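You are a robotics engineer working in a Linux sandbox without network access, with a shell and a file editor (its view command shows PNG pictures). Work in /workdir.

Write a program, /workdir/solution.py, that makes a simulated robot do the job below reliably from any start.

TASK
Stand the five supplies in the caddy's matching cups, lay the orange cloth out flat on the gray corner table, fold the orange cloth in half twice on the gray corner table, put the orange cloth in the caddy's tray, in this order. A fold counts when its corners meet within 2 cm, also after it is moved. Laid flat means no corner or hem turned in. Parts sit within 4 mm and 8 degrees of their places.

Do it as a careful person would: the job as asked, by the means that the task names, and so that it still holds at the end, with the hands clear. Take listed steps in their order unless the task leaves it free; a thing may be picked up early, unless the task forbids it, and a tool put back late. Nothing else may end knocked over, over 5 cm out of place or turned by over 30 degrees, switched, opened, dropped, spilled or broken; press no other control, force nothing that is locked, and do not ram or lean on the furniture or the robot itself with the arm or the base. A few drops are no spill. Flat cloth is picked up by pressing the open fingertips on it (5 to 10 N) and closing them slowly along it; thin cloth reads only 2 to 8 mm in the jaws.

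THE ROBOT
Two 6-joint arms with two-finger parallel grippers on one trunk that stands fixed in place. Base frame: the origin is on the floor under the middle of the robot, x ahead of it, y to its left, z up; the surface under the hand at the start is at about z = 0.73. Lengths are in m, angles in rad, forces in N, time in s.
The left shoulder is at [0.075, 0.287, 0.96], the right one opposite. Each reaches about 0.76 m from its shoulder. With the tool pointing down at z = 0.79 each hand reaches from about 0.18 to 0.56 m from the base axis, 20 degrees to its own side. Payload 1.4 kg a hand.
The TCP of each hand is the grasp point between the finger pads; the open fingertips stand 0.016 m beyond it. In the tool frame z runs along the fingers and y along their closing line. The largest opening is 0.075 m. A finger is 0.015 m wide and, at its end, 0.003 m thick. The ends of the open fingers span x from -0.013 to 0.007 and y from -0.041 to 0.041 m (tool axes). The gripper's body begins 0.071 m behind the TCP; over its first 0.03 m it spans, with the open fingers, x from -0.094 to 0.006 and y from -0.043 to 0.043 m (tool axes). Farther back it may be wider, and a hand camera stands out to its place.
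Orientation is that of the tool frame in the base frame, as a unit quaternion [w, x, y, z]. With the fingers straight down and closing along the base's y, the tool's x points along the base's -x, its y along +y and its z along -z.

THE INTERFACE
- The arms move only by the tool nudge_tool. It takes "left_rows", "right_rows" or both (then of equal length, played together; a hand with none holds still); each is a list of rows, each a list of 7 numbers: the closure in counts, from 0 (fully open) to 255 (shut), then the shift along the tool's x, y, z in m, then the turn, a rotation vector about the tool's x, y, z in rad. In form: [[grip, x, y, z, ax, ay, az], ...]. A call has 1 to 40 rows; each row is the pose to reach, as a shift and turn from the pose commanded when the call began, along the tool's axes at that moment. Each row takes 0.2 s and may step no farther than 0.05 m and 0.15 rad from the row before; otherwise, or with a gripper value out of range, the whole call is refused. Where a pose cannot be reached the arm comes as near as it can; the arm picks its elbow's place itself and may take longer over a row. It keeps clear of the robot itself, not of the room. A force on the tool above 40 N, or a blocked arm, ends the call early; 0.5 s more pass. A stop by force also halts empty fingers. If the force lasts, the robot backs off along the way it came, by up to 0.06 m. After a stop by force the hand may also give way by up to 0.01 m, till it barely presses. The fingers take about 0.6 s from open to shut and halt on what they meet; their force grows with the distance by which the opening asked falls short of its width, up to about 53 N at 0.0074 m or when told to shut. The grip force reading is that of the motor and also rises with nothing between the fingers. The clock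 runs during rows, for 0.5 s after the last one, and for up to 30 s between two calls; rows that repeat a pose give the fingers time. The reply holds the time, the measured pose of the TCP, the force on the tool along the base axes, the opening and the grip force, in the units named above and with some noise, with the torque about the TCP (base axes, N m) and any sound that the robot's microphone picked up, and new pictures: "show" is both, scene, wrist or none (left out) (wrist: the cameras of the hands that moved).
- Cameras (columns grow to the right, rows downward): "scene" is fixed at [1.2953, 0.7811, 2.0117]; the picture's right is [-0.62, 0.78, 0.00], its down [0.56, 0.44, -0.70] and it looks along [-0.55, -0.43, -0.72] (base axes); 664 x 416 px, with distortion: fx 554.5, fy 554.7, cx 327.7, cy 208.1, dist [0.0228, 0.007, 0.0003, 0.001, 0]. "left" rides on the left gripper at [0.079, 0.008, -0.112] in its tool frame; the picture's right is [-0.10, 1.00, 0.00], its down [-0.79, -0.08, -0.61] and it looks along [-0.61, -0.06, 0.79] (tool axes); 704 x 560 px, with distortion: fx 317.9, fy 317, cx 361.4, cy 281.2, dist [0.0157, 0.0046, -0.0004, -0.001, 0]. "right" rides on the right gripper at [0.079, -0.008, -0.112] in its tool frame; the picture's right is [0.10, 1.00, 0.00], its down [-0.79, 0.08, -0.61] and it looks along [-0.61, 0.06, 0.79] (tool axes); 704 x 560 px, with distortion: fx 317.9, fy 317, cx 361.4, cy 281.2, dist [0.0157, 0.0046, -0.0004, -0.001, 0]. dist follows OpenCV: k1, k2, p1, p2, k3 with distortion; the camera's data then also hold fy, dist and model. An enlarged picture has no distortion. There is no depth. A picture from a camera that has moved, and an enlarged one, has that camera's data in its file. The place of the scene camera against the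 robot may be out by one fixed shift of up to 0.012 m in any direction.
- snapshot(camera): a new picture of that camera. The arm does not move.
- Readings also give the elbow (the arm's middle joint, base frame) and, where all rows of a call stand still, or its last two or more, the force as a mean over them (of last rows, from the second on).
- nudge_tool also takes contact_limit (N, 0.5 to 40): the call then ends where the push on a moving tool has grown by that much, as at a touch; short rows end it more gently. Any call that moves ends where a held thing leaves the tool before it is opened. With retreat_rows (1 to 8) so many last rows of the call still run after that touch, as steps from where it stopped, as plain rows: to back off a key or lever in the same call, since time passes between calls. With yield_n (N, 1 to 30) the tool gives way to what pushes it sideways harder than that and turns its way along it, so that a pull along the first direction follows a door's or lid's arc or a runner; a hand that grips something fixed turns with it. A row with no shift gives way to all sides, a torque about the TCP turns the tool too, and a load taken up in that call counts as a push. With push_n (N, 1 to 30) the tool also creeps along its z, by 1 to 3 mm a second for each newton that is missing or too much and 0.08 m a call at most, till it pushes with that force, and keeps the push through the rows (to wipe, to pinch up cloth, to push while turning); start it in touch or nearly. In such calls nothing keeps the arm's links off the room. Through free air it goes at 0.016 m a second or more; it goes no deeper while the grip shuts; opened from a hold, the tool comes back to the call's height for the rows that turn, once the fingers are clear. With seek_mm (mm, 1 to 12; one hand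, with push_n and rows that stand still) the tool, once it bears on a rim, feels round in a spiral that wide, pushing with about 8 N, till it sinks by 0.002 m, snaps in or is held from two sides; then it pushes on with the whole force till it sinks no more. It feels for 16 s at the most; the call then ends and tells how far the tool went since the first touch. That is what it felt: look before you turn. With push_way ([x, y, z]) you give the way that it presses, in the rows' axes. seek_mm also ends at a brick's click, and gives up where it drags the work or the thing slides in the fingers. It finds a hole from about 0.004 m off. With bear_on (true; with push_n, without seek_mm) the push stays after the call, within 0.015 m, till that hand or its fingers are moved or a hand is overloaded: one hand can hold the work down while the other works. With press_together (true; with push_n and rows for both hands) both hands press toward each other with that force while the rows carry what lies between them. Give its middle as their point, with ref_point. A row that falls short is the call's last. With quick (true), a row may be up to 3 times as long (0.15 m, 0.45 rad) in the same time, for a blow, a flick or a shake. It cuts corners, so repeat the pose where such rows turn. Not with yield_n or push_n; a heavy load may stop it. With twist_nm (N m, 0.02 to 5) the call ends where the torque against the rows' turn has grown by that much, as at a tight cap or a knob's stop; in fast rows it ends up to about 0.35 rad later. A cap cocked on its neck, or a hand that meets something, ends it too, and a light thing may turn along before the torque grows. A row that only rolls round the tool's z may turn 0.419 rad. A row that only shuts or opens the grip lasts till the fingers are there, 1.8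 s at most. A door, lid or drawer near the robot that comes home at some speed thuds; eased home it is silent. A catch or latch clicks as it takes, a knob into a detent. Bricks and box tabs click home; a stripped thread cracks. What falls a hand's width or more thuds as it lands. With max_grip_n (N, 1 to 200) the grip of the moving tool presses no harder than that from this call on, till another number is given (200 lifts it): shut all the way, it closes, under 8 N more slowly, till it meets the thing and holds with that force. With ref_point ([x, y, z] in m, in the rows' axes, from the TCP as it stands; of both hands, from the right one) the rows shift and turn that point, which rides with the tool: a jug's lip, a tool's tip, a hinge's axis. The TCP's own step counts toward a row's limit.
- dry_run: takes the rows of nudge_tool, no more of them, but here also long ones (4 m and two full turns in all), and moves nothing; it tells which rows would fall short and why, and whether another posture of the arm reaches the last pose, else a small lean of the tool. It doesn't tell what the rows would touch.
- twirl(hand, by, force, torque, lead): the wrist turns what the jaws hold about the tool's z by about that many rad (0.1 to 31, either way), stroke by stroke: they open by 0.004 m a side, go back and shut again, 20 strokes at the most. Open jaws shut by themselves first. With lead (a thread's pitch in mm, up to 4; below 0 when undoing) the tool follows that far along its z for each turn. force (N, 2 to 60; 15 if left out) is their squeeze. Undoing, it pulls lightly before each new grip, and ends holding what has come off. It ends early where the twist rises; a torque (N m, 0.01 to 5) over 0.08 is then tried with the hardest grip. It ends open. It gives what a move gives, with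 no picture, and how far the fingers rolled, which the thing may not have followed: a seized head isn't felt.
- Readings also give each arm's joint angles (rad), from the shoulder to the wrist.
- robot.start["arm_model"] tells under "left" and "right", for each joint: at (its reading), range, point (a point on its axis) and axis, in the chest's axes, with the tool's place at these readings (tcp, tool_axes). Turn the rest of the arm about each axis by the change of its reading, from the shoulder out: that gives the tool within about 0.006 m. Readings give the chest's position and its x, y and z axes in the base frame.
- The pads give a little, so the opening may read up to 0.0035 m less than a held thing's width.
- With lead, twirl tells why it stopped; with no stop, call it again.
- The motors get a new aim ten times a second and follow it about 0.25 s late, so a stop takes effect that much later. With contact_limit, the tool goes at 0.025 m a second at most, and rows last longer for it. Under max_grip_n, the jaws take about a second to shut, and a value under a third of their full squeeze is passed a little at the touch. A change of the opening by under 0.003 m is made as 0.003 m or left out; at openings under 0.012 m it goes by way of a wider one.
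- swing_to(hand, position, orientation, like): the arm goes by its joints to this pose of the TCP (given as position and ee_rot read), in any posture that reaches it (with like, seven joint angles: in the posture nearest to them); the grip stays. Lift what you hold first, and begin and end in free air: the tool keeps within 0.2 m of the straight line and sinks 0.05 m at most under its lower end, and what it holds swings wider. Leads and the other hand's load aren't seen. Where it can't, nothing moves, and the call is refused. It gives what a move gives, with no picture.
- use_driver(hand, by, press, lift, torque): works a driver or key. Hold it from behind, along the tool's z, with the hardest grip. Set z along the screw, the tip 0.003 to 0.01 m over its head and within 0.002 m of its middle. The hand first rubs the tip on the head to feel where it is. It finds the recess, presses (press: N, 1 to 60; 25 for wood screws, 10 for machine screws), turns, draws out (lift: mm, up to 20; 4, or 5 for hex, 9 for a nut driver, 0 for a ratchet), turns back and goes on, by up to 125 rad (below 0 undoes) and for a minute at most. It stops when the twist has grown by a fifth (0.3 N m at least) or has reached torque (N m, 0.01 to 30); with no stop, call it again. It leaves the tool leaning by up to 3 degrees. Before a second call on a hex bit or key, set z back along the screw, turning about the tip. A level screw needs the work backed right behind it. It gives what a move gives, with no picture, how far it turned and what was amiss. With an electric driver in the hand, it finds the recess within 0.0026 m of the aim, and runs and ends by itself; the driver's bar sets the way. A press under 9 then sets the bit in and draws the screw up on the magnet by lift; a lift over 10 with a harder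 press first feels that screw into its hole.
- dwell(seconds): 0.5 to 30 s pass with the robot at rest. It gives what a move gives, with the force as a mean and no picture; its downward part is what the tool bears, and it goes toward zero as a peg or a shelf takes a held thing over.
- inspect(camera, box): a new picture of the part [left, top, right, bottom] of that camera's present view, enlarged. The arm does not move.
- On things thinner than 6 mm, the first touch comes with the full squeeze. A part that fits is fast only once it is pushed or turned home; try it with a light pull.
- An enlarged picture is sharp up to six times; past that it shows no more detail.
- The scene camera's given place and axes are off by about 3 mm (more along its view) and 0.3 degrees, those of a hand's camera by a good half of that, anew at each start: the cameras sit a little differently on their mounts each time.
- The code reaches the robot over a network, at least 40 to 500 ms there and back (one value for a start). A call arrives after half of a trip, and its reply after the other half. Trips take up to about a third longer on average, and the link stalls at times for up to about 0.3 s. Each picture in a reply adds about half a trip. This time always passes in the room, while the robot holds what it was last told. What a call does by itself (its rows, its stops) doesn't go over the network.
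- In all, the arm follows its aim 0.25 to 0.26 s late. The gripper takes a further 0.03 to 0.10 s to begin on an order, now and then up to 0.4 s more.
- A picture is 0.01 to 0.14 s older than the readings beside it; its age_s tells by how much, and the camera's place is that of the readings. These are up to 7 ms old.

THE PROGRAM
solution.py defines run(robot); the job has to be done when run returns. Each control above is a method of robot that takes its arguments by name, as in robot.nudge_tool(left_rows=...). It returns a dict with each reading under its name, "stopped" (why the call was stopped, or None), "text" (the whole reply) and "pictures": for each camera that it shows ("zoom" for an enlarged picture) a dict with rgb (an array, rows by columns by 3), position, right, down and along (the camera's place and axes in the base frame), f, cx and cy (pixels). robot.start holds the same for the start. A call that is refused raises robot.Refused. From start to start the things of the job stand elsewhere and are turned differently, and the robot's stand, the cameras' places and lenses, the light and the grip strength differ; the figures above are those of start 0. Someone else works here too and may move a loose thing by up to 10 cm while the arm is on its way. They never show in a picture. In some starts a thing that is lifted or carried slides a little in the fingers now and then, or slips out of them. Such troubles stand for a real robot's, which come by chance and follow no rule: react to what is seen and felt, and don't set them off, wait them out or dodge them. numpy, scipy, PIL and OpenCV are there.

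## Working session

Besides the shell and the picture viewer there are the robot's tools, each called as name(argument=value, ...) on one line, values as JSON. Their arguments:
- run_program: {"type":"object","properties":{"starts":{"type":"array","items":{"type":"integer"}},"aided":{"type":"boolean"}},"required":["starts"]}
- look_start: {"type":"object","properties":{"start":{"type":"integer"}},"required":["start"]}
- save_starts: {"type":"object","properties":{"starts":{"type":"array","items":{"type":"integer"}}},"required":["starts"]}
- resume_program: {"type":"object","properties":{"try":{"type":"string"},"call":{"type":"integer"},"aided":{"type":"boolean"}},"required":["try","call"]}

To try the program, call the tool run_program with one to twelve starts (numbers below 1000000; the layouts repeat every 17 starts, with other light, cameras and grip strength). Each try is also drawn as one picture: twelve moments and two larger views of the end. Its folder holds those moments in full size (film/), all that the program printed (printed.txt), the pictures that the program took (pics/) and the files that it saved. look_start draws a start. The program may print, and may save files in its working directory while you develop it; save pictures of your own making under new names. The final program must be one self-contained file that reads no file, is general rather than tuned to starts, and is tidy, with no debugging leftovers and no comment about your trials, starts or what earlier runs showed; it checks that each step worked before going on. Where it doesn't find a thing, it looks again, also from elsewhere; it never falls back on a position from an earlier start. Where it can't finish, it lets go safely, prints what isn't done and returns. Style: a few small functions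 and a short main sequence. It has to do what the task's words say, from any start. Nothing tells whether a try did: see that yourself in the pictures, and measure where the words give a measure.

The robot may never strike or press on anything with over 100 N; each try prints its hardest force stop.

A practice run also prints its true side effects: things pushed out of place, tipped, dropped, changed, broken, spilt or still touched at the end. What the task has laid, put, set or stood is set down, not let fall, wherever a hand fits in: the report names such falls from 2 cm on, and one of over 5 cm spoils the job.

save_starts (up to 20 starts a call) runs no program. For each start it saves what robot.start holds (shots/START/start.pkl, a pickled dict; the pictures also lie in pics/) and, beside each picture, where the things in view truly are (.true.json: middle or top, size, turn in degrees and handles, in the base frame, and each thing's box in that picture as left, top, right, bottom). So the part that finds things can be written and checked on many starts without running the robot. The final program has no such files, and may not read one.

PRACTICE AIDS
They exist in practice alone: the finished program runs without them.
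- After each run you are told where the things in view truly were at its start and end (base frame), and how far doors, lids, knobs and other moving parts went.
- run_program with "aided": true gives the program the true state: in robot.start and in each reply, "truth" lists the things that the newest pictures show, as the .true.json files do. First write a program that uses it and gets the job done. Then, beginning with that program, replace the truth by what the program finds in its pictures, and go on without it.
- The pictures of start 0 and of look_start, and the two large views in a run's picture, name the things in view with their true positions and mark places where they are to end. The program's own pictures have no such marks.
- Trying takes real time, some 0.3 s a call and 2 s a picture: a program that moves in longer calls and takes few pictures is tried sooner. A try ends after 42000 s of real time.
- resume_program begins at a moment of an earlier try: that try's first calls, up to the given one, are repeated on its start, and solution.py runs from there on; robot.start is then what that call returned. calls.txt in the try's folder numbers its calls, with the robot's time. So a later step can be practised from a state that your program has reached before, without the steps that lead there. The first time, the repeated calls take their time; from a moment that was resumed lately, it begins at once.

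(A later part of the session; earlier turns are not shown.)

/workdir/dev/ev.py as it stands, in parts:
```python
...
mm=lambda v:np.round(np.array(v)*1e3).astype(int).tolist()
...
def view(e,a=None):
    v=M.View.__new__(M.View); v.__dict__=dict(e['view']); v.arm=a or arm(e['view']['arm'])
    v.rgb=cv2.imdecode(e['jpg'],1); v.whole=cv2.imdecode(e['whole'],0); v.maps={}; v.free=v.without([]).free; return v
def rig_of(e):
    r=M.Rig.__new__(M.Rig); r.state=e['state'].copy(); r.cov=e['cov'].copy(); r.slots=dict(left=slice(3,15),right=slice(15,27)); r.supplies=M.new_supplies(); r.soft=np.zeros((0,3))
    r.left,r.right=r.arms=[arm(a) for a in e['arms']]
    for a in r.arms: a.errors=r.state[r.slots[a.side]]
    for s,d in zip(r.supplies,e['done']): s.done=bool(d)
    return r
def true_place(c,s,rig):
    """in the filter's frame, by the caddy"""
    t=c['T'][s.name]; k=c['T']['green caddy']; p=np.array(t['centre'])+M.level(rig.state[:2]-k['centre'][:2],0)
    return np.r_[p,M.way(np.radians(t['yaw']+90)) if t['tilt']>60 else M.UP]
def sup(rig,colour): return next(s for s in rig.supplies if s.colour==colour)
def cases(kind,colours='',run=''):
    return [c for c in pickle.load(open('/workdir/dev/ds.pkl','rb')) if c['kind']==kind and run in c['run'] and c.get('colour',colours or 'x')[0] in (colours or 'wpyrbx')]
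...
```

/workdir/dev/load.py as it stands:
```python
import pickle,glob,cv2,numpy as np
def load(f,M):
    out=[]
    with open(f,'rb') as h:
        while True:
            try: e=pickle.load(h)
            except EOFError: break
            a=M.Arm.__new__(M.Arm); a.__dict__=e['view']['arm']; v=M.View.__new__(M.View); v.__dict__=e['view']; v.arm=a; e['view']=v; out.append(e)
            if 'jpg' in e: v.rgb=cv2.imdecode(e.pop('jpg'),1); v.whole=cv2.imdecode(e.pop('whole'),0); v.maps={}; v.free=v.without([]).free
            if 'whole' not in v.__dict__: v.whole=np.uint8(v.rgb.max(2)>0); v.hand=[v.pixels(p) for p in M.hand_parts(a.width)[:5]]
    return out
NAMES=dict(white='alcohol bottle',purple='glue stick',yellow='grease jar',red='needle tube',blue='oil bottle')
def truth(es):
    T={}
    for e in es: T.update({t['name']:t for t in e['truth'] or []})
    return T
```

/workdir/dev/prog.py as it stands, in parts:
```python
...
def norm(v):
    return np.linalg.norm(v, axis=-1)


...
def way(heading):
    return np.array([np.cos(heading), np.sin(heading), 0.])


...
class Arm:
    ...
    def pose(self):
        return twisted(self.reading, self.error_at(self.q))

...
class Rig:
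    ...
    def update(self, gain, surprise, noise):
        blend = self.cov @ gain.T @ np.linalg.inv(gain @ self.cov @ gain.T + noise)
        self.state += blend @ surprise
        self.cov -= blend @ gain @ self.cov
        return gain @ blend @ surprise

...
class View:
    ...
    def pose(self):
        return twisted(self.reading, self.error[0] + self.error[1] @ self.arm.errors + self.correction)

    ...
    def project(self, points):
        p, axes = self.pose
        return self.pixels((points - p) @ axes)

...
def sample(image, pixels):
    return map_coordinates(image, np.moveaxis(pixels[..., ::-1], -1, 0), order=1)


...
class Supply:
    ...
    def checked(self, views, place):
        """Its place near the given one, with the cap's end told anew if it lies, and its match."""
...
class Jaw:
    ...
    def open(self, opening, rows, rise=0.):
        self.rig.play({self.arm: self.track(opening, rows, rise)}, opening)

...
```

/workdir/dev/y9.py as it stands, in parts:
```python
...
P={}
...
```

```bash
cd /workdir && cat > dev/y10.py <<'E'
from y9 import *
import ev
allc=pickle.load(open('/workdir/dev/ds.pkl','rb')); ev.cases=lambda kind,colours='',run='':[c for c in allc if c['kind']==kind and c.get('colour',colours)[0] in colours and (c.get('colour')=='white' or c['t']<600)]
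def tk(colours):
    rng=np.random.default_rng(0); out={}
    for c in ev.cases('take',colours):
        rig=rig_of(c['es'][0]); s=sup(rig,c['colour']); v=view(c['es'][0],rig.right); Q=true_place(c,s,rig)
        if M.norm(v.eye-Q[:3])>.3 or M.norm((v.pose[0]-Q[:3])[:2])>.12 or not M.sample(v.free,v.project(Q[None,:3]))[0] or 15<c['T'][s.name]['tilt']<60: continue
        p,m=s.checked([v],Q+np.r_[rng.normal(0,.003,2),0,0,0,0]); side=np.cross(Q[3:],M.UP)*rng.choice([-1,1]) if Q[5]<.5 else M.way(rng.uniform(0,6.3)); _,m0=s.checked([v],Q+np.r_[.06*side,0,0,0])
        out.setdefault(s.colour,[]).append((round(float(m[0]),2),round(float(m0[0]),2),mm(M.norm(p[:3]-Q[:3])),int(np.degrees(np.arccos(np.clip(p[3:]@Q[3:],-1,1)))),c['run'][9:]+':%d'%c['t']))
    for k,o in out.items(): print('  ',k,len(o),'low',[(x[0],x[4]) for x in sorted(o)[:4]],'neg',sorted(x[1] for x in o)[-4:],'err %.1f'%np.mean([x[2] for x in o]),'flips',sum(x[3]>90 for x in o),[x[2:] for x in o if x[2]>9 or 10<x[3]<170])
if __name__=='__main__':
  for a in sys.argv[2:]:
    P.clear(); P.update(eval('dict(%s)'%a)); print(P); tk(sys.argv[1])
E
export OMP_NUM_THREADS=1; time ( (python dev/y9.py "pow=0,vis=.1" "pow=0,vis=.1,neutral=.4,c=15"; python dev/y10.py w "pow=0,vis=.1,neutral=.4,wc=0,off=0")  > /tmp/a.txt & python dev/y10.py w "" "pow=0,vis=.1" "pow=0,vis=.1,wc=0,off=0" "pow=0,vis=.1,neutral=.4" "pow=0,vis=.1,tang=1,c=12" "pow=0,vis=.1,tang=1,c=12,neutral=.4" "pow=0,vis=.1,tang=1,c=8,neutral=.4,we=.6,wd=.4,wc=.2" > /tmp/b.txt; wait); cat /tmp/a.txt /tmp/b.txt
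```

```text
44
{'pow': 0, 'vis': 0.1}
  slip 0 rms [1.42 1.8  3.38 3.89] 5 w279:289[-4,5,-15,12] w298:422[1,5,-1,1] w298:445[2,2,-4,1] r306:250[-4,1,9,15] r350:253[-3,1,8,15]
  slip 1 rms [1.28 1.71 3.25 3.3 ] 4 w279:289[-4,5,-15,12] w298:422[1,5,-1,1] w298:445[2,2,-4,1] r306:250[-4,1,9,15]
{'pow': 0, 'vis': 0.1, 'neutral': 0.4, 'c': 15}
  slip 0 rms [1.5  1.84 2.57 3.59] 6 w279:289[-5,4,-4,7] w298:422[1,5,-1,1] w298:445[2,2,-4,1] r306:250[-4,1,9,15] r350:253[-3,1,8,15] r407:279[1,-5,-2,2]
  slip 1 rms [1.27 1.64 2.59 3.51] 4 w298:422[1,5,-1,1] w298:445[2,2,-4,1] r306:250[-4,1,9,15] r350:253[-3,1,8,15]
{'pow': 0, 'vis': 0.1, 'neutral': 0.4, 'wc': 0, 'off': 0}
   white 29 low [(0.57, '407:351'), (0.64, '407:399'), (0.73, '224:357'), (0.74, '261:423')] neg [0.38, 0.39, 0.53, 0.55] err 3.6 flips 9 []
{}
   white 29 low [(0.38, '407:351'), (0.45, '407:399'), (0.64, '261:423'), (0.73, '298:412')] neg [0.08, 0.12, 0.14, 0.8] err 3.5 flips 9 []
{'pow': 0, 'vis': 0.1}
   white 29 low [(0.43, '407:351'), (0.54, '407:399'), (0.56, '261:423'), (0.58, '298:412')] neg [0.11, 0.15, 0.16, 0.33] err 3.4 flips 9 []
{'pow': 0, 'vis': 0.1, 'wc': 0, 'off': 0}
   white 29 low [(0.59, '407:351'), (0.65, '407:399'), (0.69, '261:423'), (0.72, '298:412')] neg [0.37, 0.45, 0.48, 0.52] err 3.4 flips 9 []
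{'pow': 0, 'vis': 0.1, 'neutral': 0.4}
   white 29 low [(0.5, '407:351'), (0.6, '407:399'), (0.7, '261:423'), (0.71, '224:357')] neg [0.05, 0.15, 0.34, 0.38] err 3.6 flips 9 []
{'pow': 0, 'vis': 0.1, 'tang': 1, 'c': 12}
   white 29 low [(0.29, '407:351'), (0.37, '407:399'), (0.46, '261:423'), (0.47, '298:412')] neg [-0.18, 0.02, 0.09, 0.43] err 3.5 flips 9 []
{'pow': 0, 'vis': 0.1, 'tang': 1, 'c': 12, 'neutral': 0.4}
   white 29 low [(0.34, '407:351'), (0.45, '407:399'), (0.58, '306:370'), (0.6, '261:423')] neg [-0.09, -0.02, 0.06, 0.18] err 3.4 flips 9 []
{'pow': 0, 'vis': 0.1, 'tang': 1, 'c': 8, 'neutral': 0.4, 'we': 0.6, 'wd': 0.4, 'wc': 0.2}
   white 29 low [(0.29, '407:351'), (0.4, '407:399'), (0.53, '306:370'), (0.57, '224:357')] neg [-0.1, -0.05, 0.11, 0.14] err 3.6 flips 9 []
real	2m36.869s
user	4m18.432s
sys	0m8.845s
```

```bash
cd /workdir; ls; wc -l src/*; cat src/a_base.py
```

```text
dev
pics
runs
shots
solution.py
src
start0
  570 src/a_base.py
  162 src/b_find.py
  109 src/c_plan.py
  239 src/d_supplies.py
   95 src/e_see.py
  189 src/f_touch.py
  280 src/g_fold.py
   26 src/h_main.py
 1670 total
"""Stands five supplies in a caddy's cups, lays a cloth flat, folds it twice and puts it in the caddy's tray.

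Everything is found with the hand cameras. The caddy doubles as the calibration target of both arms.
A pose is a pair (position, axes as the columns of a matrix) in the base frame.
"""
import contextlib
import copy
import itertools

import cv2
import numpy as np
from scipy.linalg import block_diag
from scipy.ndimage import gaussian_filter1d, map_coordinates
from scipy.optimize import least_squares
from scipy.spatial import ConvexHull
from scipy.spatial.transform import Rotation

TABLE = .73
TRANSIT = TABLE + .2
UP = np.array([0., 0., 1.])
FULL_OPENING = .075
FINGERTIP = .016
CAMERA = np.array([.079, 0, -.112])
HUES = dict(red=(2, 14, .3), yellow=(52, 12, .4), green=(125, 38, .15),  # hue, spread, least saturation
            teal=(186, 17, .2), blue=(218, 16, .3), purple=(266, 24, .25))


class Failed(Exception):
    """A step did not work."""


# ---------------------------------------------------------------- geometry

def turn(vector):
    return Rotation.from_rotvec(vector).as_matrix()


def turn_of(matrix):
    return Rotation.from_matrix(matrix).as_rotvec()


def norm(v):
    return np.linalg.norm(v, axis=-1)


def unit(v):
    return v / (norm(v)[..., None] + 1e-12)


def way(heading):
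    return np.array([np.cos(heading), np.sin(heading), 0.])


def heading_of(v):
    return np.arctan2(v[1], v[0])


def level(point, z):
    return np.array([point[0], point[1], z])


def hand_axes(heading, tilt=0.):
    """Tool axes with the fingers down, leaning toward `heading` by `tilt`, and the camera behind them."""
    return turn(heading * UP) @ np.diag([-1., 1., -1.]) @ turn([0, -tilt, 0])


def frame_of(axis, side):
    """Axes with z along `axis` and y as near to `side` as can be."""
    x = unit(np.cross(side, axis))
    return np.transpose([x, np.cross(unit(axis), x), unit(axis)])


def raised(pose, by):
    return pose[0] + by * UP, pose[1]


def twisted(pose, twist):
    return pose[0] + twist[:3], turn(twist[3:]) @ pose[1]


def between(a, b, share):
    return a[0] + share * (b[0] - a[0]), a[1] @ turn(share * turn_of(a[1].T @ b[1]))


def apart(a, b):
    """How far two poses differ, a turn of 1 rad counting as 6 cm."""
    return norm(a[0] - b[0]) + .06 * norm(turn_of(a[1].T @ b[1]))


def lever(point, pivot):
    """Maps a small shift and turn about `pivot` to the twist that it gives at `point`."""
    return np.block([[np.eye(3), np.cross(point - pivot, np.eye(3))], [np.zeros((3, 3)), np.eye(3)]])


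def cross_entropy(score, mean, cov, floor, rounds, count=600):
    """Maximises score(samples, round) by refitting a Gaussian to its best samples."""
    rng = np.random.default_rng(0)
    for step in range(rounds):
        samples = rng.multivariate_normal(mean, cov, count)
        best = samples[np.argsort(-score(samples, step))[:count // 25]]
        mean, cov = best.mean(0), 1.5 * np.cov(best.T) + np.diag(np.square(floor))
    return mean


# ---------------------------------------------------------------- the robot

def box(x, y, z):
    return np.array(list(itertools.product(x, y, z)))


def hand_parts(opening):
    """The corners of the hand's convex parts in the tool frame: fingertips, finger roots, plate, motors and camera."""
    knuckle = box((-.035, .007), (0, .008), [-.012])
    tip = np.r_[box((-.013, .005), (0, .003), [FINGERTIP]), knuckle]
    root = np.r_[knuckle, box((-.098, .007), (0, .025), (-.05, -.06))]
    return [(part + [0, opening / 2, 0]) * [1, side, 1] for part in (tip, root) for side in (1, -1)] + [
        box((-.098, .007), (-.045, .045), (-.061, -.1)), box((-.11, .02), (-.065, .065), (-.13, -.22)),
        np.r_[CAMERA + box((-.012, .012), (-.02, .02), (-.012, .012)), box([0], (-.02, .02), (-.085, -.125))]]


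class Arm:
    """One arm: its kinematics, its latest readings and how far these are from the truth."""
    JOINTS = [0, 1, 3, 4, 5, 6]
    MASSES = np.array([1.4, 1., .45, .4, .7])
    SAG = np.array([0, .4, .4, 8, 13, 0]) * 1e-3
    STIFFNESS = np.array([80, 80, 80, 20, 10, 10])
    BACKLASH = np.array([1.7, .4, 0, .3, .5, .8]) * 1e-3

    def __init__(self, side, start, errors):
        model, chest = start['arm_model'][side], np.array(start['chest position'])
        self.side, self.errors = side, errors
        self.zero, self.limits, points, axes = (np.array(model[k])[self.JOINTS] for k in ('at', 'range', 'point', 'axis'))
        self.points, self.axes = points + chest, unit(axes)
        self.tool = model['tcp'] + chest, Rotation.from_matrix(np.transpose(model['tool_axes'])).as_matrix()
        self.limits[2, 0] = .38  # keeps the elbow from straightening
        self.shoulder, self.opening = self.points[0], FULL_OPENING
        self.q, self.last_way = self.zero, np.zeros(6)
        self.read(start)

    def read(self, reply):
        q = np.array(reply[self.side + '_joint angles'])[self.JOINTS]
        self.last_way = np.where(abs(q - self.q) > .002, np.sign(q - self.q), self.last_way)
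        self.q, self.width, self.push = q, reply[self.side + '_width'], reply[self.side + '_wrist_force'][2]
        w, *xyz = reply[self.side + '_ee_rot']
        self.reading = np.array(reply[self.side + '_position']), Rotation.from_quat([*xyz, w]).as_matrix()

    def chain(self, q):
        """The tool's pose, and a point on and the direction of each joint's axis."""
        axes, shift, points, lines = np.eye(3), np.zeros(3), [], []
        for line, point, angle in zip(self.axes, self.points, q - self.zero):
            points.append(axes @ point + shift)
            lines.append(axes @ line)
            axes = axes @ cv2.Rodrigues(line * angle)[0]
            shift = points[-1] - axes @ point
        return (axes @ self.tool[0] + shift, axes @ self.tool[1]), np.array(points), np.array(lines)

    def solve(self, pose, q=None, margin=.07):
        """Joint angles that reach the pose (near q, if that is given), or None."""
        if q is None:
            swing = heading_of(pose[0] - self.shoulder) - heading_of(self.tool[0] - self.shoulder)
            q = np.r_[self.zero[0] + swing * self.axes[0, 2], .6, 1.4, 1., self.zero[4], 0]
        for _ in range(25):
            (p, axes), points, lines = self.chain(q)
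            miss = np.r_[pose[0] - p, cv2.Rodrigues(pose[1] @ axes.T)[0].ravel()]
            if abs(miss).max() < 5e-4:
                return q
            jacobian = np.c_[np.cross(lines, p - points), lines]
            step = np.linalg.solve(jacobian @ jacobian.T + 2e-4 * np.eye(6), jacobian @ miss)
            q = np.clip(q + step * min(1, .6 / abs(step).max()), self.limits[:, 0] + margin, self.limits[:, 1] - margin)
        return None

    def reaches(self, pose, margin=.1):
        """Whether the tool can truly be brought to the pose, with the joints so far from their ends."""
        q = self.solve(pose, margin=0)
        return q is not None and self.solve(twisted(pose, -self.error_at(q)), q, margin) is not None

    def leaned(self, pose):
        """The pose with the fingers swung outward just enough to be in reach."""
        axis = np.cross(way(heading_of(pose[0] - self.shoulder)), UP)
        options = ((pose[0], turn(angle * axis) @ pose[1]) for angle in np.arange(0, 1, .1))
        return next((option for option in options if self.reaches(option, .12)), pose)

    def route(self, pose, height):
        """Poses that lead straight up to `height`, across as the joints would go, and straight down to the pose."""
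        ends = [[self.leaned((level(p, max(p[2], z)), axes)) for z in (min(p[2] + .04, height), height)] for p, axes in (self.pose, pose)]
        a, b = (self.solve(end[1], margin=0) for end in ends)
        across = [] if a is None or b is None else [self.chain(a + share * (b - a))[0] for share in (.25, .5, .75)]
        stops = ends[0] + [self.leaned((level(p, max(p[2], height)), axes)) for p, axes in across] + ends[1][::-1] + [pose]
        return [b for a, b in zip([self.pose] + stops, stops) if apart(a, b) > .001] or [pose]

    def reading_after(self, turns):
        """What the reading will be once the joints have turned by so much."""
        (p, axes), (q, turned) = self.chain(self.q)[0], self.chain(self.q + turns)[0]
        return self.reading[0] + q - p, turned @ axes.T @ self.reading[1]

    def straining(self, force):
        """The reading to aim for so that the soft joints push on what the fingertips touch with this force."""
        (p, axes), points, lines = self.chain(self.q)
        return self.reading_after(np.cross(lines, p + FINGERTIP * axes[:, 2] - points) @ force / self.STIFFNESS)

    def steering(self, point, shift):
        """The reading that shifts a point riding with the hand: by the wrist alone if only x and y are given,
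        and never by the elbow, which moves in jerks."""
        _, points, lines = self.chain(self.q)
        used = [0, 0, 0, 1, 1, 0] if len(shift) == 2 else [1, 1, 0, 1, 0, 0]
        return self.reading_after(shift @ np.linalg.pinv(np.cross(lines, point - points)[:, :len(shift)] * np.c_[used]))

    def shapes(self):
        p, axes = self.pose
        return [p + part @ axes.T for part in hand_parts(self.width)]

    def error_model(self, q):
        """The twist from read to true pose is known + gain @ errors (joint offsets, then the arm's seat)."""
        (p, axes), points, lines = self.chain(q)
        jacobian = np.c_[np.cross(lines, p - points), lines].T
        centres = np.array([points[1:3].mean(0), points[2:4].mean(0), points[4], points[5], p + axes @ [-.03, 0, -.09]])
        load = [(np.cross(centres[max(j - 1, 0):] - points[j], -9.81 * UP) @ lines[j]) @ self.MASSES[max(j - 1, 0):]
                for j in range(6)]
        return jacobian @ (self.SAG * load - self.BACKLASH * self.last_way), np.c_[jacobian, lever(p, self.shoulder)]

    def error_at(self, q):
        known, gain = self.error_model(q)
        return known + gain @ self.errors

    @property
    def pose(self):
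        return twisted(self.reading, self.error_at(self.q))

    def readings_for(self, poses):
        """What the readings will be when the tool truly is at these poses."""
        q, result = self.q, []
        for pose in poses:
            solved = self.solve(twisted(pose, -self.error_at(q)), q, 0)
            q = q if solved is None else solved
            result.append(twisted(pose, -self.error_at(q)))
        return result

    def rows(self, readings, opening=None):
        """The rows that lead through these readings while the fingers go evenly to the opening."""
        (p, axes), rows, spin = self.reading, [], np.zeros(3)
        openings = np.linspace(self.opening, self.opening if opening is None else opening, len(readings) + 1)[1:]
        for (position, turned), self.opening in zip(readings, openings):
            short = turn_of(axes.T @ turned)
            spin = min(short, short - 2 * np.pi * unit(short), key=lambda v: norm(v - spin))
            rows.append(np.r_[255 * np.clip(1 - self.opening / FULL_OPENING, 0, 1), (position - p) @ axes, spin].tolist())
        return rows


class Rig:
    """Both arms and one Kalman filter for the caddy's place (x, y, yaw) and the arms' errors."""
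    ARM_SPREAD = [.012, .012, .012, .04, .04, .045, .015, .01, .006, .012, .018, .012]

    def __init__(self, robot):
        self.robot, self.supplies, self.soft, self.cloth = robot, new_supplies(), np.zeros((0, 3)), None
        self.state = np.zeros(27)
        self.cov = np.diag(np.r_[.02, .02, .1, self.ARM_SPREAD, self.ARM_SPREAD]) ** 2
        self.slots = dict(left=slice(3, 15), right=slice(15, 27))
        self.left, self.right = self.arms = [Arm(side, robot.start, self.state[slot]) for side, slot in self.slots.items()]
        for arm in self.arms:  # the tool's position, unlike its axes, is read to some millimetres
            self.update(self.gain(arm, arm.error_model(arm.q)[1])[:3], np.zeros(3), np.eye(3) * .006 ** 2)

    def gain(self, arm, part):
        whole = np.zeros((6, 27))
        whole[:, self.slots[arm.side]] = part
        return whole

    def update(self, gain, surprise, noise):
        blend = self.cov @ gain.T @ np.linalg.inv(gain @ self.cov @ gain.T + noise)
        self.state += blend @ surprise
        self.cov -= blend @ gain @ self.cov
        return gain @ blend @ surprise

    @property
    def caddy(self):
        return level(self.state, TABLE), turn(self.state[2] * UP)

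    def play(self, tracks, opening=None, **options):
        """One call that takes each arm through its list of readings."""
        reply = self.robot.nudge_tool(**{arm.side + '_rows': arm.rows(track, opening) for arm, track in tracks.items()}, **options)
        for arm in self.arms:
            arm.read(reply)
        return reply

    def move(self, paths, step=.035, **options):
        """Takes each arm through its list of poses, all in step. Returns why that was cut short, or None."""
        marks = {arm: [arm.reading] + arm.readings_for(poses) for arm, poses in paths.items()}
        tracks = {arm: [] for arm in paths}
        for legs in zip(*(zip(m, m[1:]) for m in marks.values())):
            count = 1 + int(max(max(norm(b[0] - a[0]) / step, norm(turn_of(a[1].T @ b[1])) / .12) for a, b in legs))
            for arm, (a, b) in zip(paths, legs):
                tracks[arm] += [between(a, b, (k + 1) / count) for k in range(count)]
        for first in range(0, len(tracks[arm]), 26):
            part = {arm: track[first:first + 26] for arm, track in tracks.items()}
            stopped = self.play(part, **options)['stopped']
            if stopped or any(norm(arm.reading[0] - track[-1][0]) > .03 for arm, track in part.items()):
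                return stopped or 'fell short'

    def allows(self, paths):
        """Whether the robot would follow the paths without coming too near to itself."""
        rows = {arm.side + '_rows': arm.rows(arm.readings_for(poses)) for arm, poses in paths.items()}
        try:
            return 'fall short' not in self.robot.dry_run(**rows)['text']
        except self.robot.Refused:
            return False

    def settle(self, targets, within=.002, tries=4):
        """Repeats small moves till the soft arms have truly arrived."""
        for _ in range(tries):
            off = {arm: [pose] for arm, pose in targets.items() if apart(arm.pose, pose) > within}
            if off:
                self.move(off, step=.02)

    def press(self, arms, force):
        """Bears down with so many newtons more; with None, takes off whatever push the arms now have."""
        aims = {arm: arm.straining(UP * (max(arm.push, 0) if force is None else -force)) for arm in arms}
        return self.play({arm: [between(arm.reading, aims[arm], k / 4) for k in (1, 2, 3, 4)] for arm in arms})

    def set_fingers(self, arms, opening, rows=1, **options):
        return self.play({arm: [arm.reading] * rows for arm in arms}, opening, **options)

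    def look(self, arm):
        return View(arm, self.play({arm: [arm.reading]}, show='wrist')['pictures'][arm.side])


class View:
    """A hand camera's picture, undistorted, with the hand's pose and a mask of what the hand leaves free."""

    def __init__(self, arm, picture):
        self.arm, self.reading, self.error = arm, arm.reading, arm.error_model(arm.q)
        self.correction = np.zeros(6)
        p, axes = arm.reading
        self.mount = (picture['position'] - p) @ axes, axes.T @ np.transpose([picture[k] for k in ('right', 'down', 'along')])
        self.lens = np.array([[picture['f'], 0, picture['cx'] - .5],
                              [0, picture.get('fy', picture['f']), picture['cy'] - .5], [0, 0, 1]])
        self.rgb, self.whole = (cv2.undistort(image, self.lens, np.array(picture.get('dist', [0.] * 5)))
                               for image in (picture['rgb'], np.ones(picture['rgb'].shape[:2], np.uint8)))
        self.hand = [self.pixels(part) for part in hand_parts(arm.width)[:5]]
        self.free, self.maps = self.without([]).free, {}

    def without(self, shapes, hand=True):
        """The same view with these convex sets of points masked out, and its own hand too unless told otherwise."""
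        view, free = copy.copy(self), self.whole.copy()
        ahead = self.pose[1] @ self.mount[1][:, 2]
        for pixels in hand * self.hand + [self.project(points) for points in shapes if ((points - self.eye) @ ahead).min() > .02]:
            cv2.fillConvexPoly(free, cv2.convexHull(pixels.round().astype(np.int32)), 0)
        view.free, view.maps = cv2.erode(free, np.ones((5, 5), np.uint8), borderValue=0), {}
        return view

    @property
    def pose(self):
        return twisted(self.reading, self.error[0] + self.error[1] @ self.arm.errors + self.correction)

    @property
    def eye(self):
        p, axes = self.pose
        return p + axes @ self.mount[0]

    def pixels(self, local):
        seen = (local - self.mount[0]) @ self.mount[1] @ self.lens.T
        return seen[..., :2] / np.maximum(seen[..., 2:], .01)

    def project(self, points):
        p, axes = self.pose
        return self.pixels((points - p) @ axes)

    def ground(self, pixels, z=TABLE):
        """Where the pixels' rays meet the level plane at height z."""
        rays = np.c_[pixels, np.ones(len(pixels))] @ (self.pose[1] @ self.mount[1] @ np.linalg.inv(self.lens)).T
        return self.eye + rays * (z - self.eye[2]) / np.minimum(rays[:, 2:], -.05)

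    def colour(self, name):
        """How surely each pixel has the named colour, from 0 to 1."""
        if name not in self.maps:
            smooth = cv2.GaussianBlur(self.rgb, (0, 0), .7).astype(np.float32) / 255
            h, s, v = cv2.split(cv2.cvtColor(smooth, cv2.COLOR_RGB2HSV))
            if name == 'white':
                pale = v * (1 - 1.5 * s)
                share = np.clip(2.5 * pale / np.median(pale[(s < .25) & (v > .25)]) - 2.6, 0, 1)
            elif name in ('orange', 'any'):  # its saturation, with the table taken as neutral gray
                h, s, v = cv2.split(cv2.cvtColor(smooth / np.median(smooth[(s < .25) & (v > .25)], 0), cv2.COLOR_RGB2HSV))
                share = s if name == 'any' else s * (abs(h - 27) < 13) * (v > .65)
            else:
                hue, spread, saturation = HUES[name]
                share = np.exp(-(((h - hue + 180) % 360 - 180) / spread) ** 4)
                share *= np.clip((s - saturation) / .2, 0, 1) * np.clip(v / .08 - .5, 0, 1)
            self.maps[name] = share
        return self.maps[name] * self.free

    def layers(self, name, blur):
        """Red, green, blue and the share of the named colour or of a white label on it, blurred."""
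        if (name, blur) not in self.maps:
            share = self.colour(name)
            share = np.maximum(share, .8 * self.colour('white') * cv2.dilate(share, np.ones((41, 41), np.uint8)))
            self.maps[name, blur] = cv2.GaussianBlur(np.float32(np.dstack([self.rgb, share])), (0, 0), .8 * blur)
        return self.maps[name, blur]


def sample(image, pixels):
    return map_coordinates(image, np.moveaxis(pixels[..., ::-1], -1, 0), order=1)


def plane(z, cell, low=(.1, -.9), high=(.9, .75)):
    """A grid of points on a level plane; its rows run along x."""
    x, y = np.meshgrid(np.arange(low[0], high[0], cell), np.arange(low[1], high[1], cell), indexing='ij')
    return np.stack([x, y, np.full_like(x, z)], -1)


def look_at(point, heading, tilt, distance, lead=.28):
    """The pose from which the point is seen `lead` rad ahead of the fingers' direction."""
    axes = hand_axes(heading, tilt)
    return point - axes @ (CAMERA + distance * np.array([-np.sin(lead), 0, np.cos(lead)])), axes


# ---------------------------------------------------------------- the caddy

CUPS = dict(blue=(.0915, .0125), red=(.057, .010), yellow=(.012, .023), purple=(-.0375, .0145), white=(-.084, .020))
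CUP_ROW, RIM, FLOOR = .102, .024, .004
PLATE, TRAY_END = (.107, .135), .065
CONTRAST = dict(green=(-.5, 1, -.5), blue=(0, -.7, 1), red=(1, -1, 0), yellow=(1, 0, -.3),
                purple=(.5, -.7, .7), white=(.5, 0, .5))


def caddy_outline(eye):
    """Points, tangents and colours of the caddy's silhouette and cup rims seen from `eye`, all in its own frame."""
    (x, y), found = PLATE, []
    corners = np.array([(-x, -y, 0), (x, -y, 0), (x, TRAY_END, 0), (x, y, 0), (-x, y, 0), (-x, TRAY_END, 0), (-x, -y, 0)])
    for a, b, height in zip(corners, corners[1:], (RIM, RIM, FLOOR, FLOOR, FLOOR, RIM)):
        along = unit(b - a)
        facing = (eye - a) @ np.cross(along, UP) > 0
        for point in a + np.arange(.015, norm(b - a) - .01, .008)[:, None] * along:
            if not (facing and point[1] == -y and abs(point[0]) < .07):  # the label breaks this edge
                found.append((point + UP * (.0015 if facing else height - .0005), along, 'green'))
    for name, (x, radius) in CUPS.items():
        for out in map(way, np.arange(20) * np.pi / 10):
            found.append(([x, CUP_ROW, RIM - .0005] + out * (radius + .0011), np.cross(UP, out), name))
    return map(np.array, zip(*found))


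def search_caddy(view):
    """The caddy's rough x, y and yaw by matching its plan against the view, and how well that matches."""
    cell = .005
    grid = plane(TABLE + .015, cell)
    pixels = view.project(grid)
    layers = [2 * view.colour('green') - view.free, sum(view.colour(name) for name in CUPS if name != 'white')]
    seen = np.float32([sample(layer, pixels) for layer in layers])
    patch, results = plane(0, cell, (-.2, -.2), (.2025, .2025)), []
    for yaw in np.arange(-np.pi, np.pi, .07):
        x, y, _ = np.moveaxis(patch @ turn(yaw * UP), -1, 0)
        outside = np.maximum(abs(x) - PLATE[0], abs(y) - PLATE[1])
        cups = np.any([np.hypot(x - at, y - CUP_ROW) < radius + .008 for at, radius in CUPS.values()], 0)
        plan = np.float32([(outside < 0) * ~cups * 1. - (outside > 0) * (outside < .025), 3. * cups])
        match = sum(cv2.filter2D(a, -1, b, borderType=cv2.BORDER_CONSTANT) for a, b in zip(seen, plan))
        results.append((match.max() / (outside < 0).sum(), *grid.reshape(-1, 3)[match.argmax(), :2], yaw))
    return max(results)


def fit_caddy(view, caddy, cov):
    """The twist of the hand that lays the caddy's outline on the picture, and its covariance; or None."""
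    origin, axes = caddy
    p, hand = view.pose
    points, tangents, names = caddy_outline((view.eye - origin) @ axes)
    points, tangents, edge = points @ axes.T + origin, tangents @ axes.T, names == 'green'

    def seen(places, twists):
        return view.pixels((places - p - twists[..., None, :3]) @ turn(twists[..., 3:]) @ hand)

    across = .006 * np.cross(tangents[edge], UP)

    def overlap(twists, step):
        blur = lambda image: cv2.GaussianBlur(image, (0, 0), max(6 - step, 1.5))
        green = blur(view.colour('green') - .5 * view.free)
        total = (sample(green, seen(points[edge] - across, twists)) - sample(green, seen(points[edge] + across, twists))).sum(1)
        for name in CUPS:
            total += sample(blur(view.colour(name)), seen(points[names == name], twists)).sum(1) * (.6 if name == 'white' else 2)
        return total - .5 * (twists @ np.linalg.inv(cov) * twists).sum(1)

    twist = cross_entropy(overlap, np.zeros(6), cov, [.0007] * 3 + [.002] * 3, 8)
    weights, prior = np.array([CONTRAST[name] for name in names]), np.linalg.cholesky(np.linalg.inv(4 * cov)).T
    for reach in 6, 4, 3, 2.5:
        at = seen(points, twist)
        along = unit(seen(points + 1e-4 * tangents, twist) - at)
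        targets, normals, ok = trace(view, at, along, reach, weights, ~edge)

        def misses(x):
            return ((seen(points, x) - targets) * normals).sum(1)[ok]

        fit = least_squares(lambda x: np.r_[misses(x), .5 * prior @ x], twist, loss='cauchy', f_scale=max(.4, reach / 8), x_scale=.01)
        twist = fit.x
    good = abs(misses(twist)) < 1.2
    visible = sample(view.free, at) > .9
    if good.sum() < max(30, .45 * visible.sum()) or (~edge[ok] & good).sum() < .17 * (visible & ~edge).sum() - 4:
        return None
    return twist, .6 ** 2 * np.linalg.inv(fit.jac.T @ fit.jac)


def trace(view, at, along, reach, weights=None, ridge=None):
    """Looks across each point of an outline for any edge nearby, or for a falling edge or a ridge of weighted colours."""
    normals = along[:, ::-1] * [-1, 1]
    offsets = np.arange(-reach - 4, reach + 4.01, .125)
    line = at[:, None] + normals[:, None] * offsets[:, None]
    image = view.rgb.astype(np.float32)
    values = sum(cv2.remap(image, np.float32(line + k * along[:, None]), None, cv2.INTER_CUBIC) for k in (-1, 0, 1)) / 3
    slope, bend = 8 * gaussian_filter1d(values, 7, 1, 1), 64 * gaussian_filter1d(values, 10, 1, 2)
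    strength = norm(slope) if weights is None else -(np.where(ridge[:, None, None], bend, slope) * weights[:, None]).sum(2)
    strength = strength[:, 32:-32]
    best = strength.argmax(1)
    ok = (strength.max(1) > 3) & (best > 0) & (best < strength.shape[1] - 1) & (sample(view.free, line).min(1) > 0)
    return at + normals * offsets[32 + best, None], normals, ok


def sight_caddy(rig, views, in_front=()):
    """Refines the filter and the views' own poses by the caddy in them, searching the first anew if that has moved."""
    noise = np.diag([.001] * 3 + [.0025] * 3) ** 2
    place, cov = rig.state[:3], rig.cov.copy()
    in_front = [*in_front, *(s.surface(s.in_cup(rig.caddy)) for s in rig.supplies if s.done)]
    for anew in (False, True) if place.any() else (True,):
        if anew:
            match, *place = search_caddy(views[0])
            if match < .3:
                return False
            cov[:3], cov[:, :3] = 0, 0
            cov[:3, :3] = np.diag([.012, .012, .07]) ** 2
        origin, sightings = level(place, TABLE), []
        for view in views:
            gain = rig.gain(view.arm, view.error[1])
            gain[:, :3] = -lever(view.pose[0], origin)[:, [0, 1, 5]]
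            expected = gain @ cov @ gain.T + noise
            clear = view.without(in_front + [shape for other in rig.arms if other is not view.arm for shape in other.shapes()])
            fit = fit_caddy(clear, (origin, turn(place[2] * UP)), expected + 4 * noise)
            if fit and (anew or fit[0] @ np.linalg.solve(expected + fit[1], fit[0]) < 40):
                sightings.append((view, gain, fit[0], noise + fit[1]))
        if sightings:
            seen, gains, twists, noises = zip(*sightings)
            rig.state[:3], rig.cov = place, cov
            explained = rig.update(np.concatenate(gains), np.concatenate(twists), block_diag(*noises))
            for view, correction in zip(seen, twists - explained.reshape(-1, 6)):
                view.correction = correction
            return True
    return False


def visit(rig, arm, poses):
    """Takes the arm to the first of the poses that it can reach; tells whether there was one."""
    for pose in poses:
        path = arm.reaches(pose, .07) and {arm: arm.route(pose, TRANSIT)}
        if path and rig.allows(path):
            rig.move(path, step=.045)
            return True
    return False


def park(rig, *arms):
    """Raises the hands and takes them to their own sides."""
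    homes = {arm: (np.array([.28, 1.4 * arm.shoulder[1], 1.02]), hand_axes(0)) for arm in arms}
    rig.move({arm: [arm.leaned((level(arm.pose[0], max(arm.pose[0][2], .96)), arm.pose[1])), homes[arm]] for arm in arms}, step=.045)


def calibrate(rig, arm):
    """Views the caddy from several sides, till its place and this arm's errors are known."""
    sightings = 0
    for swing, tilt, shift in (0, .2, 0), (.9, .15, .15), (-.9, .15, -.15), (0, .6, .3), (.5, .45, -.3), (-.5, .45, 0), (0, 0, 0):
        point = rig.caddy[0] if rig.state[:3].any() else np.array([.42, -.18 + shift, TABLE])
        heading = heading_of(point - arm.shoulder)
        if visit(rig, arm, (look_at(point, heading + swing * less, tilt + more, .37)
                            for less in (1, .6) for more in (0, .2, -.2, -.4, .4))):
            sightings += sight_caddy(rig, [rig.look(arm)])
        if sightings == 4:
            return
    if sightings < 2:
        raise Failed('the caddy was not found')
```

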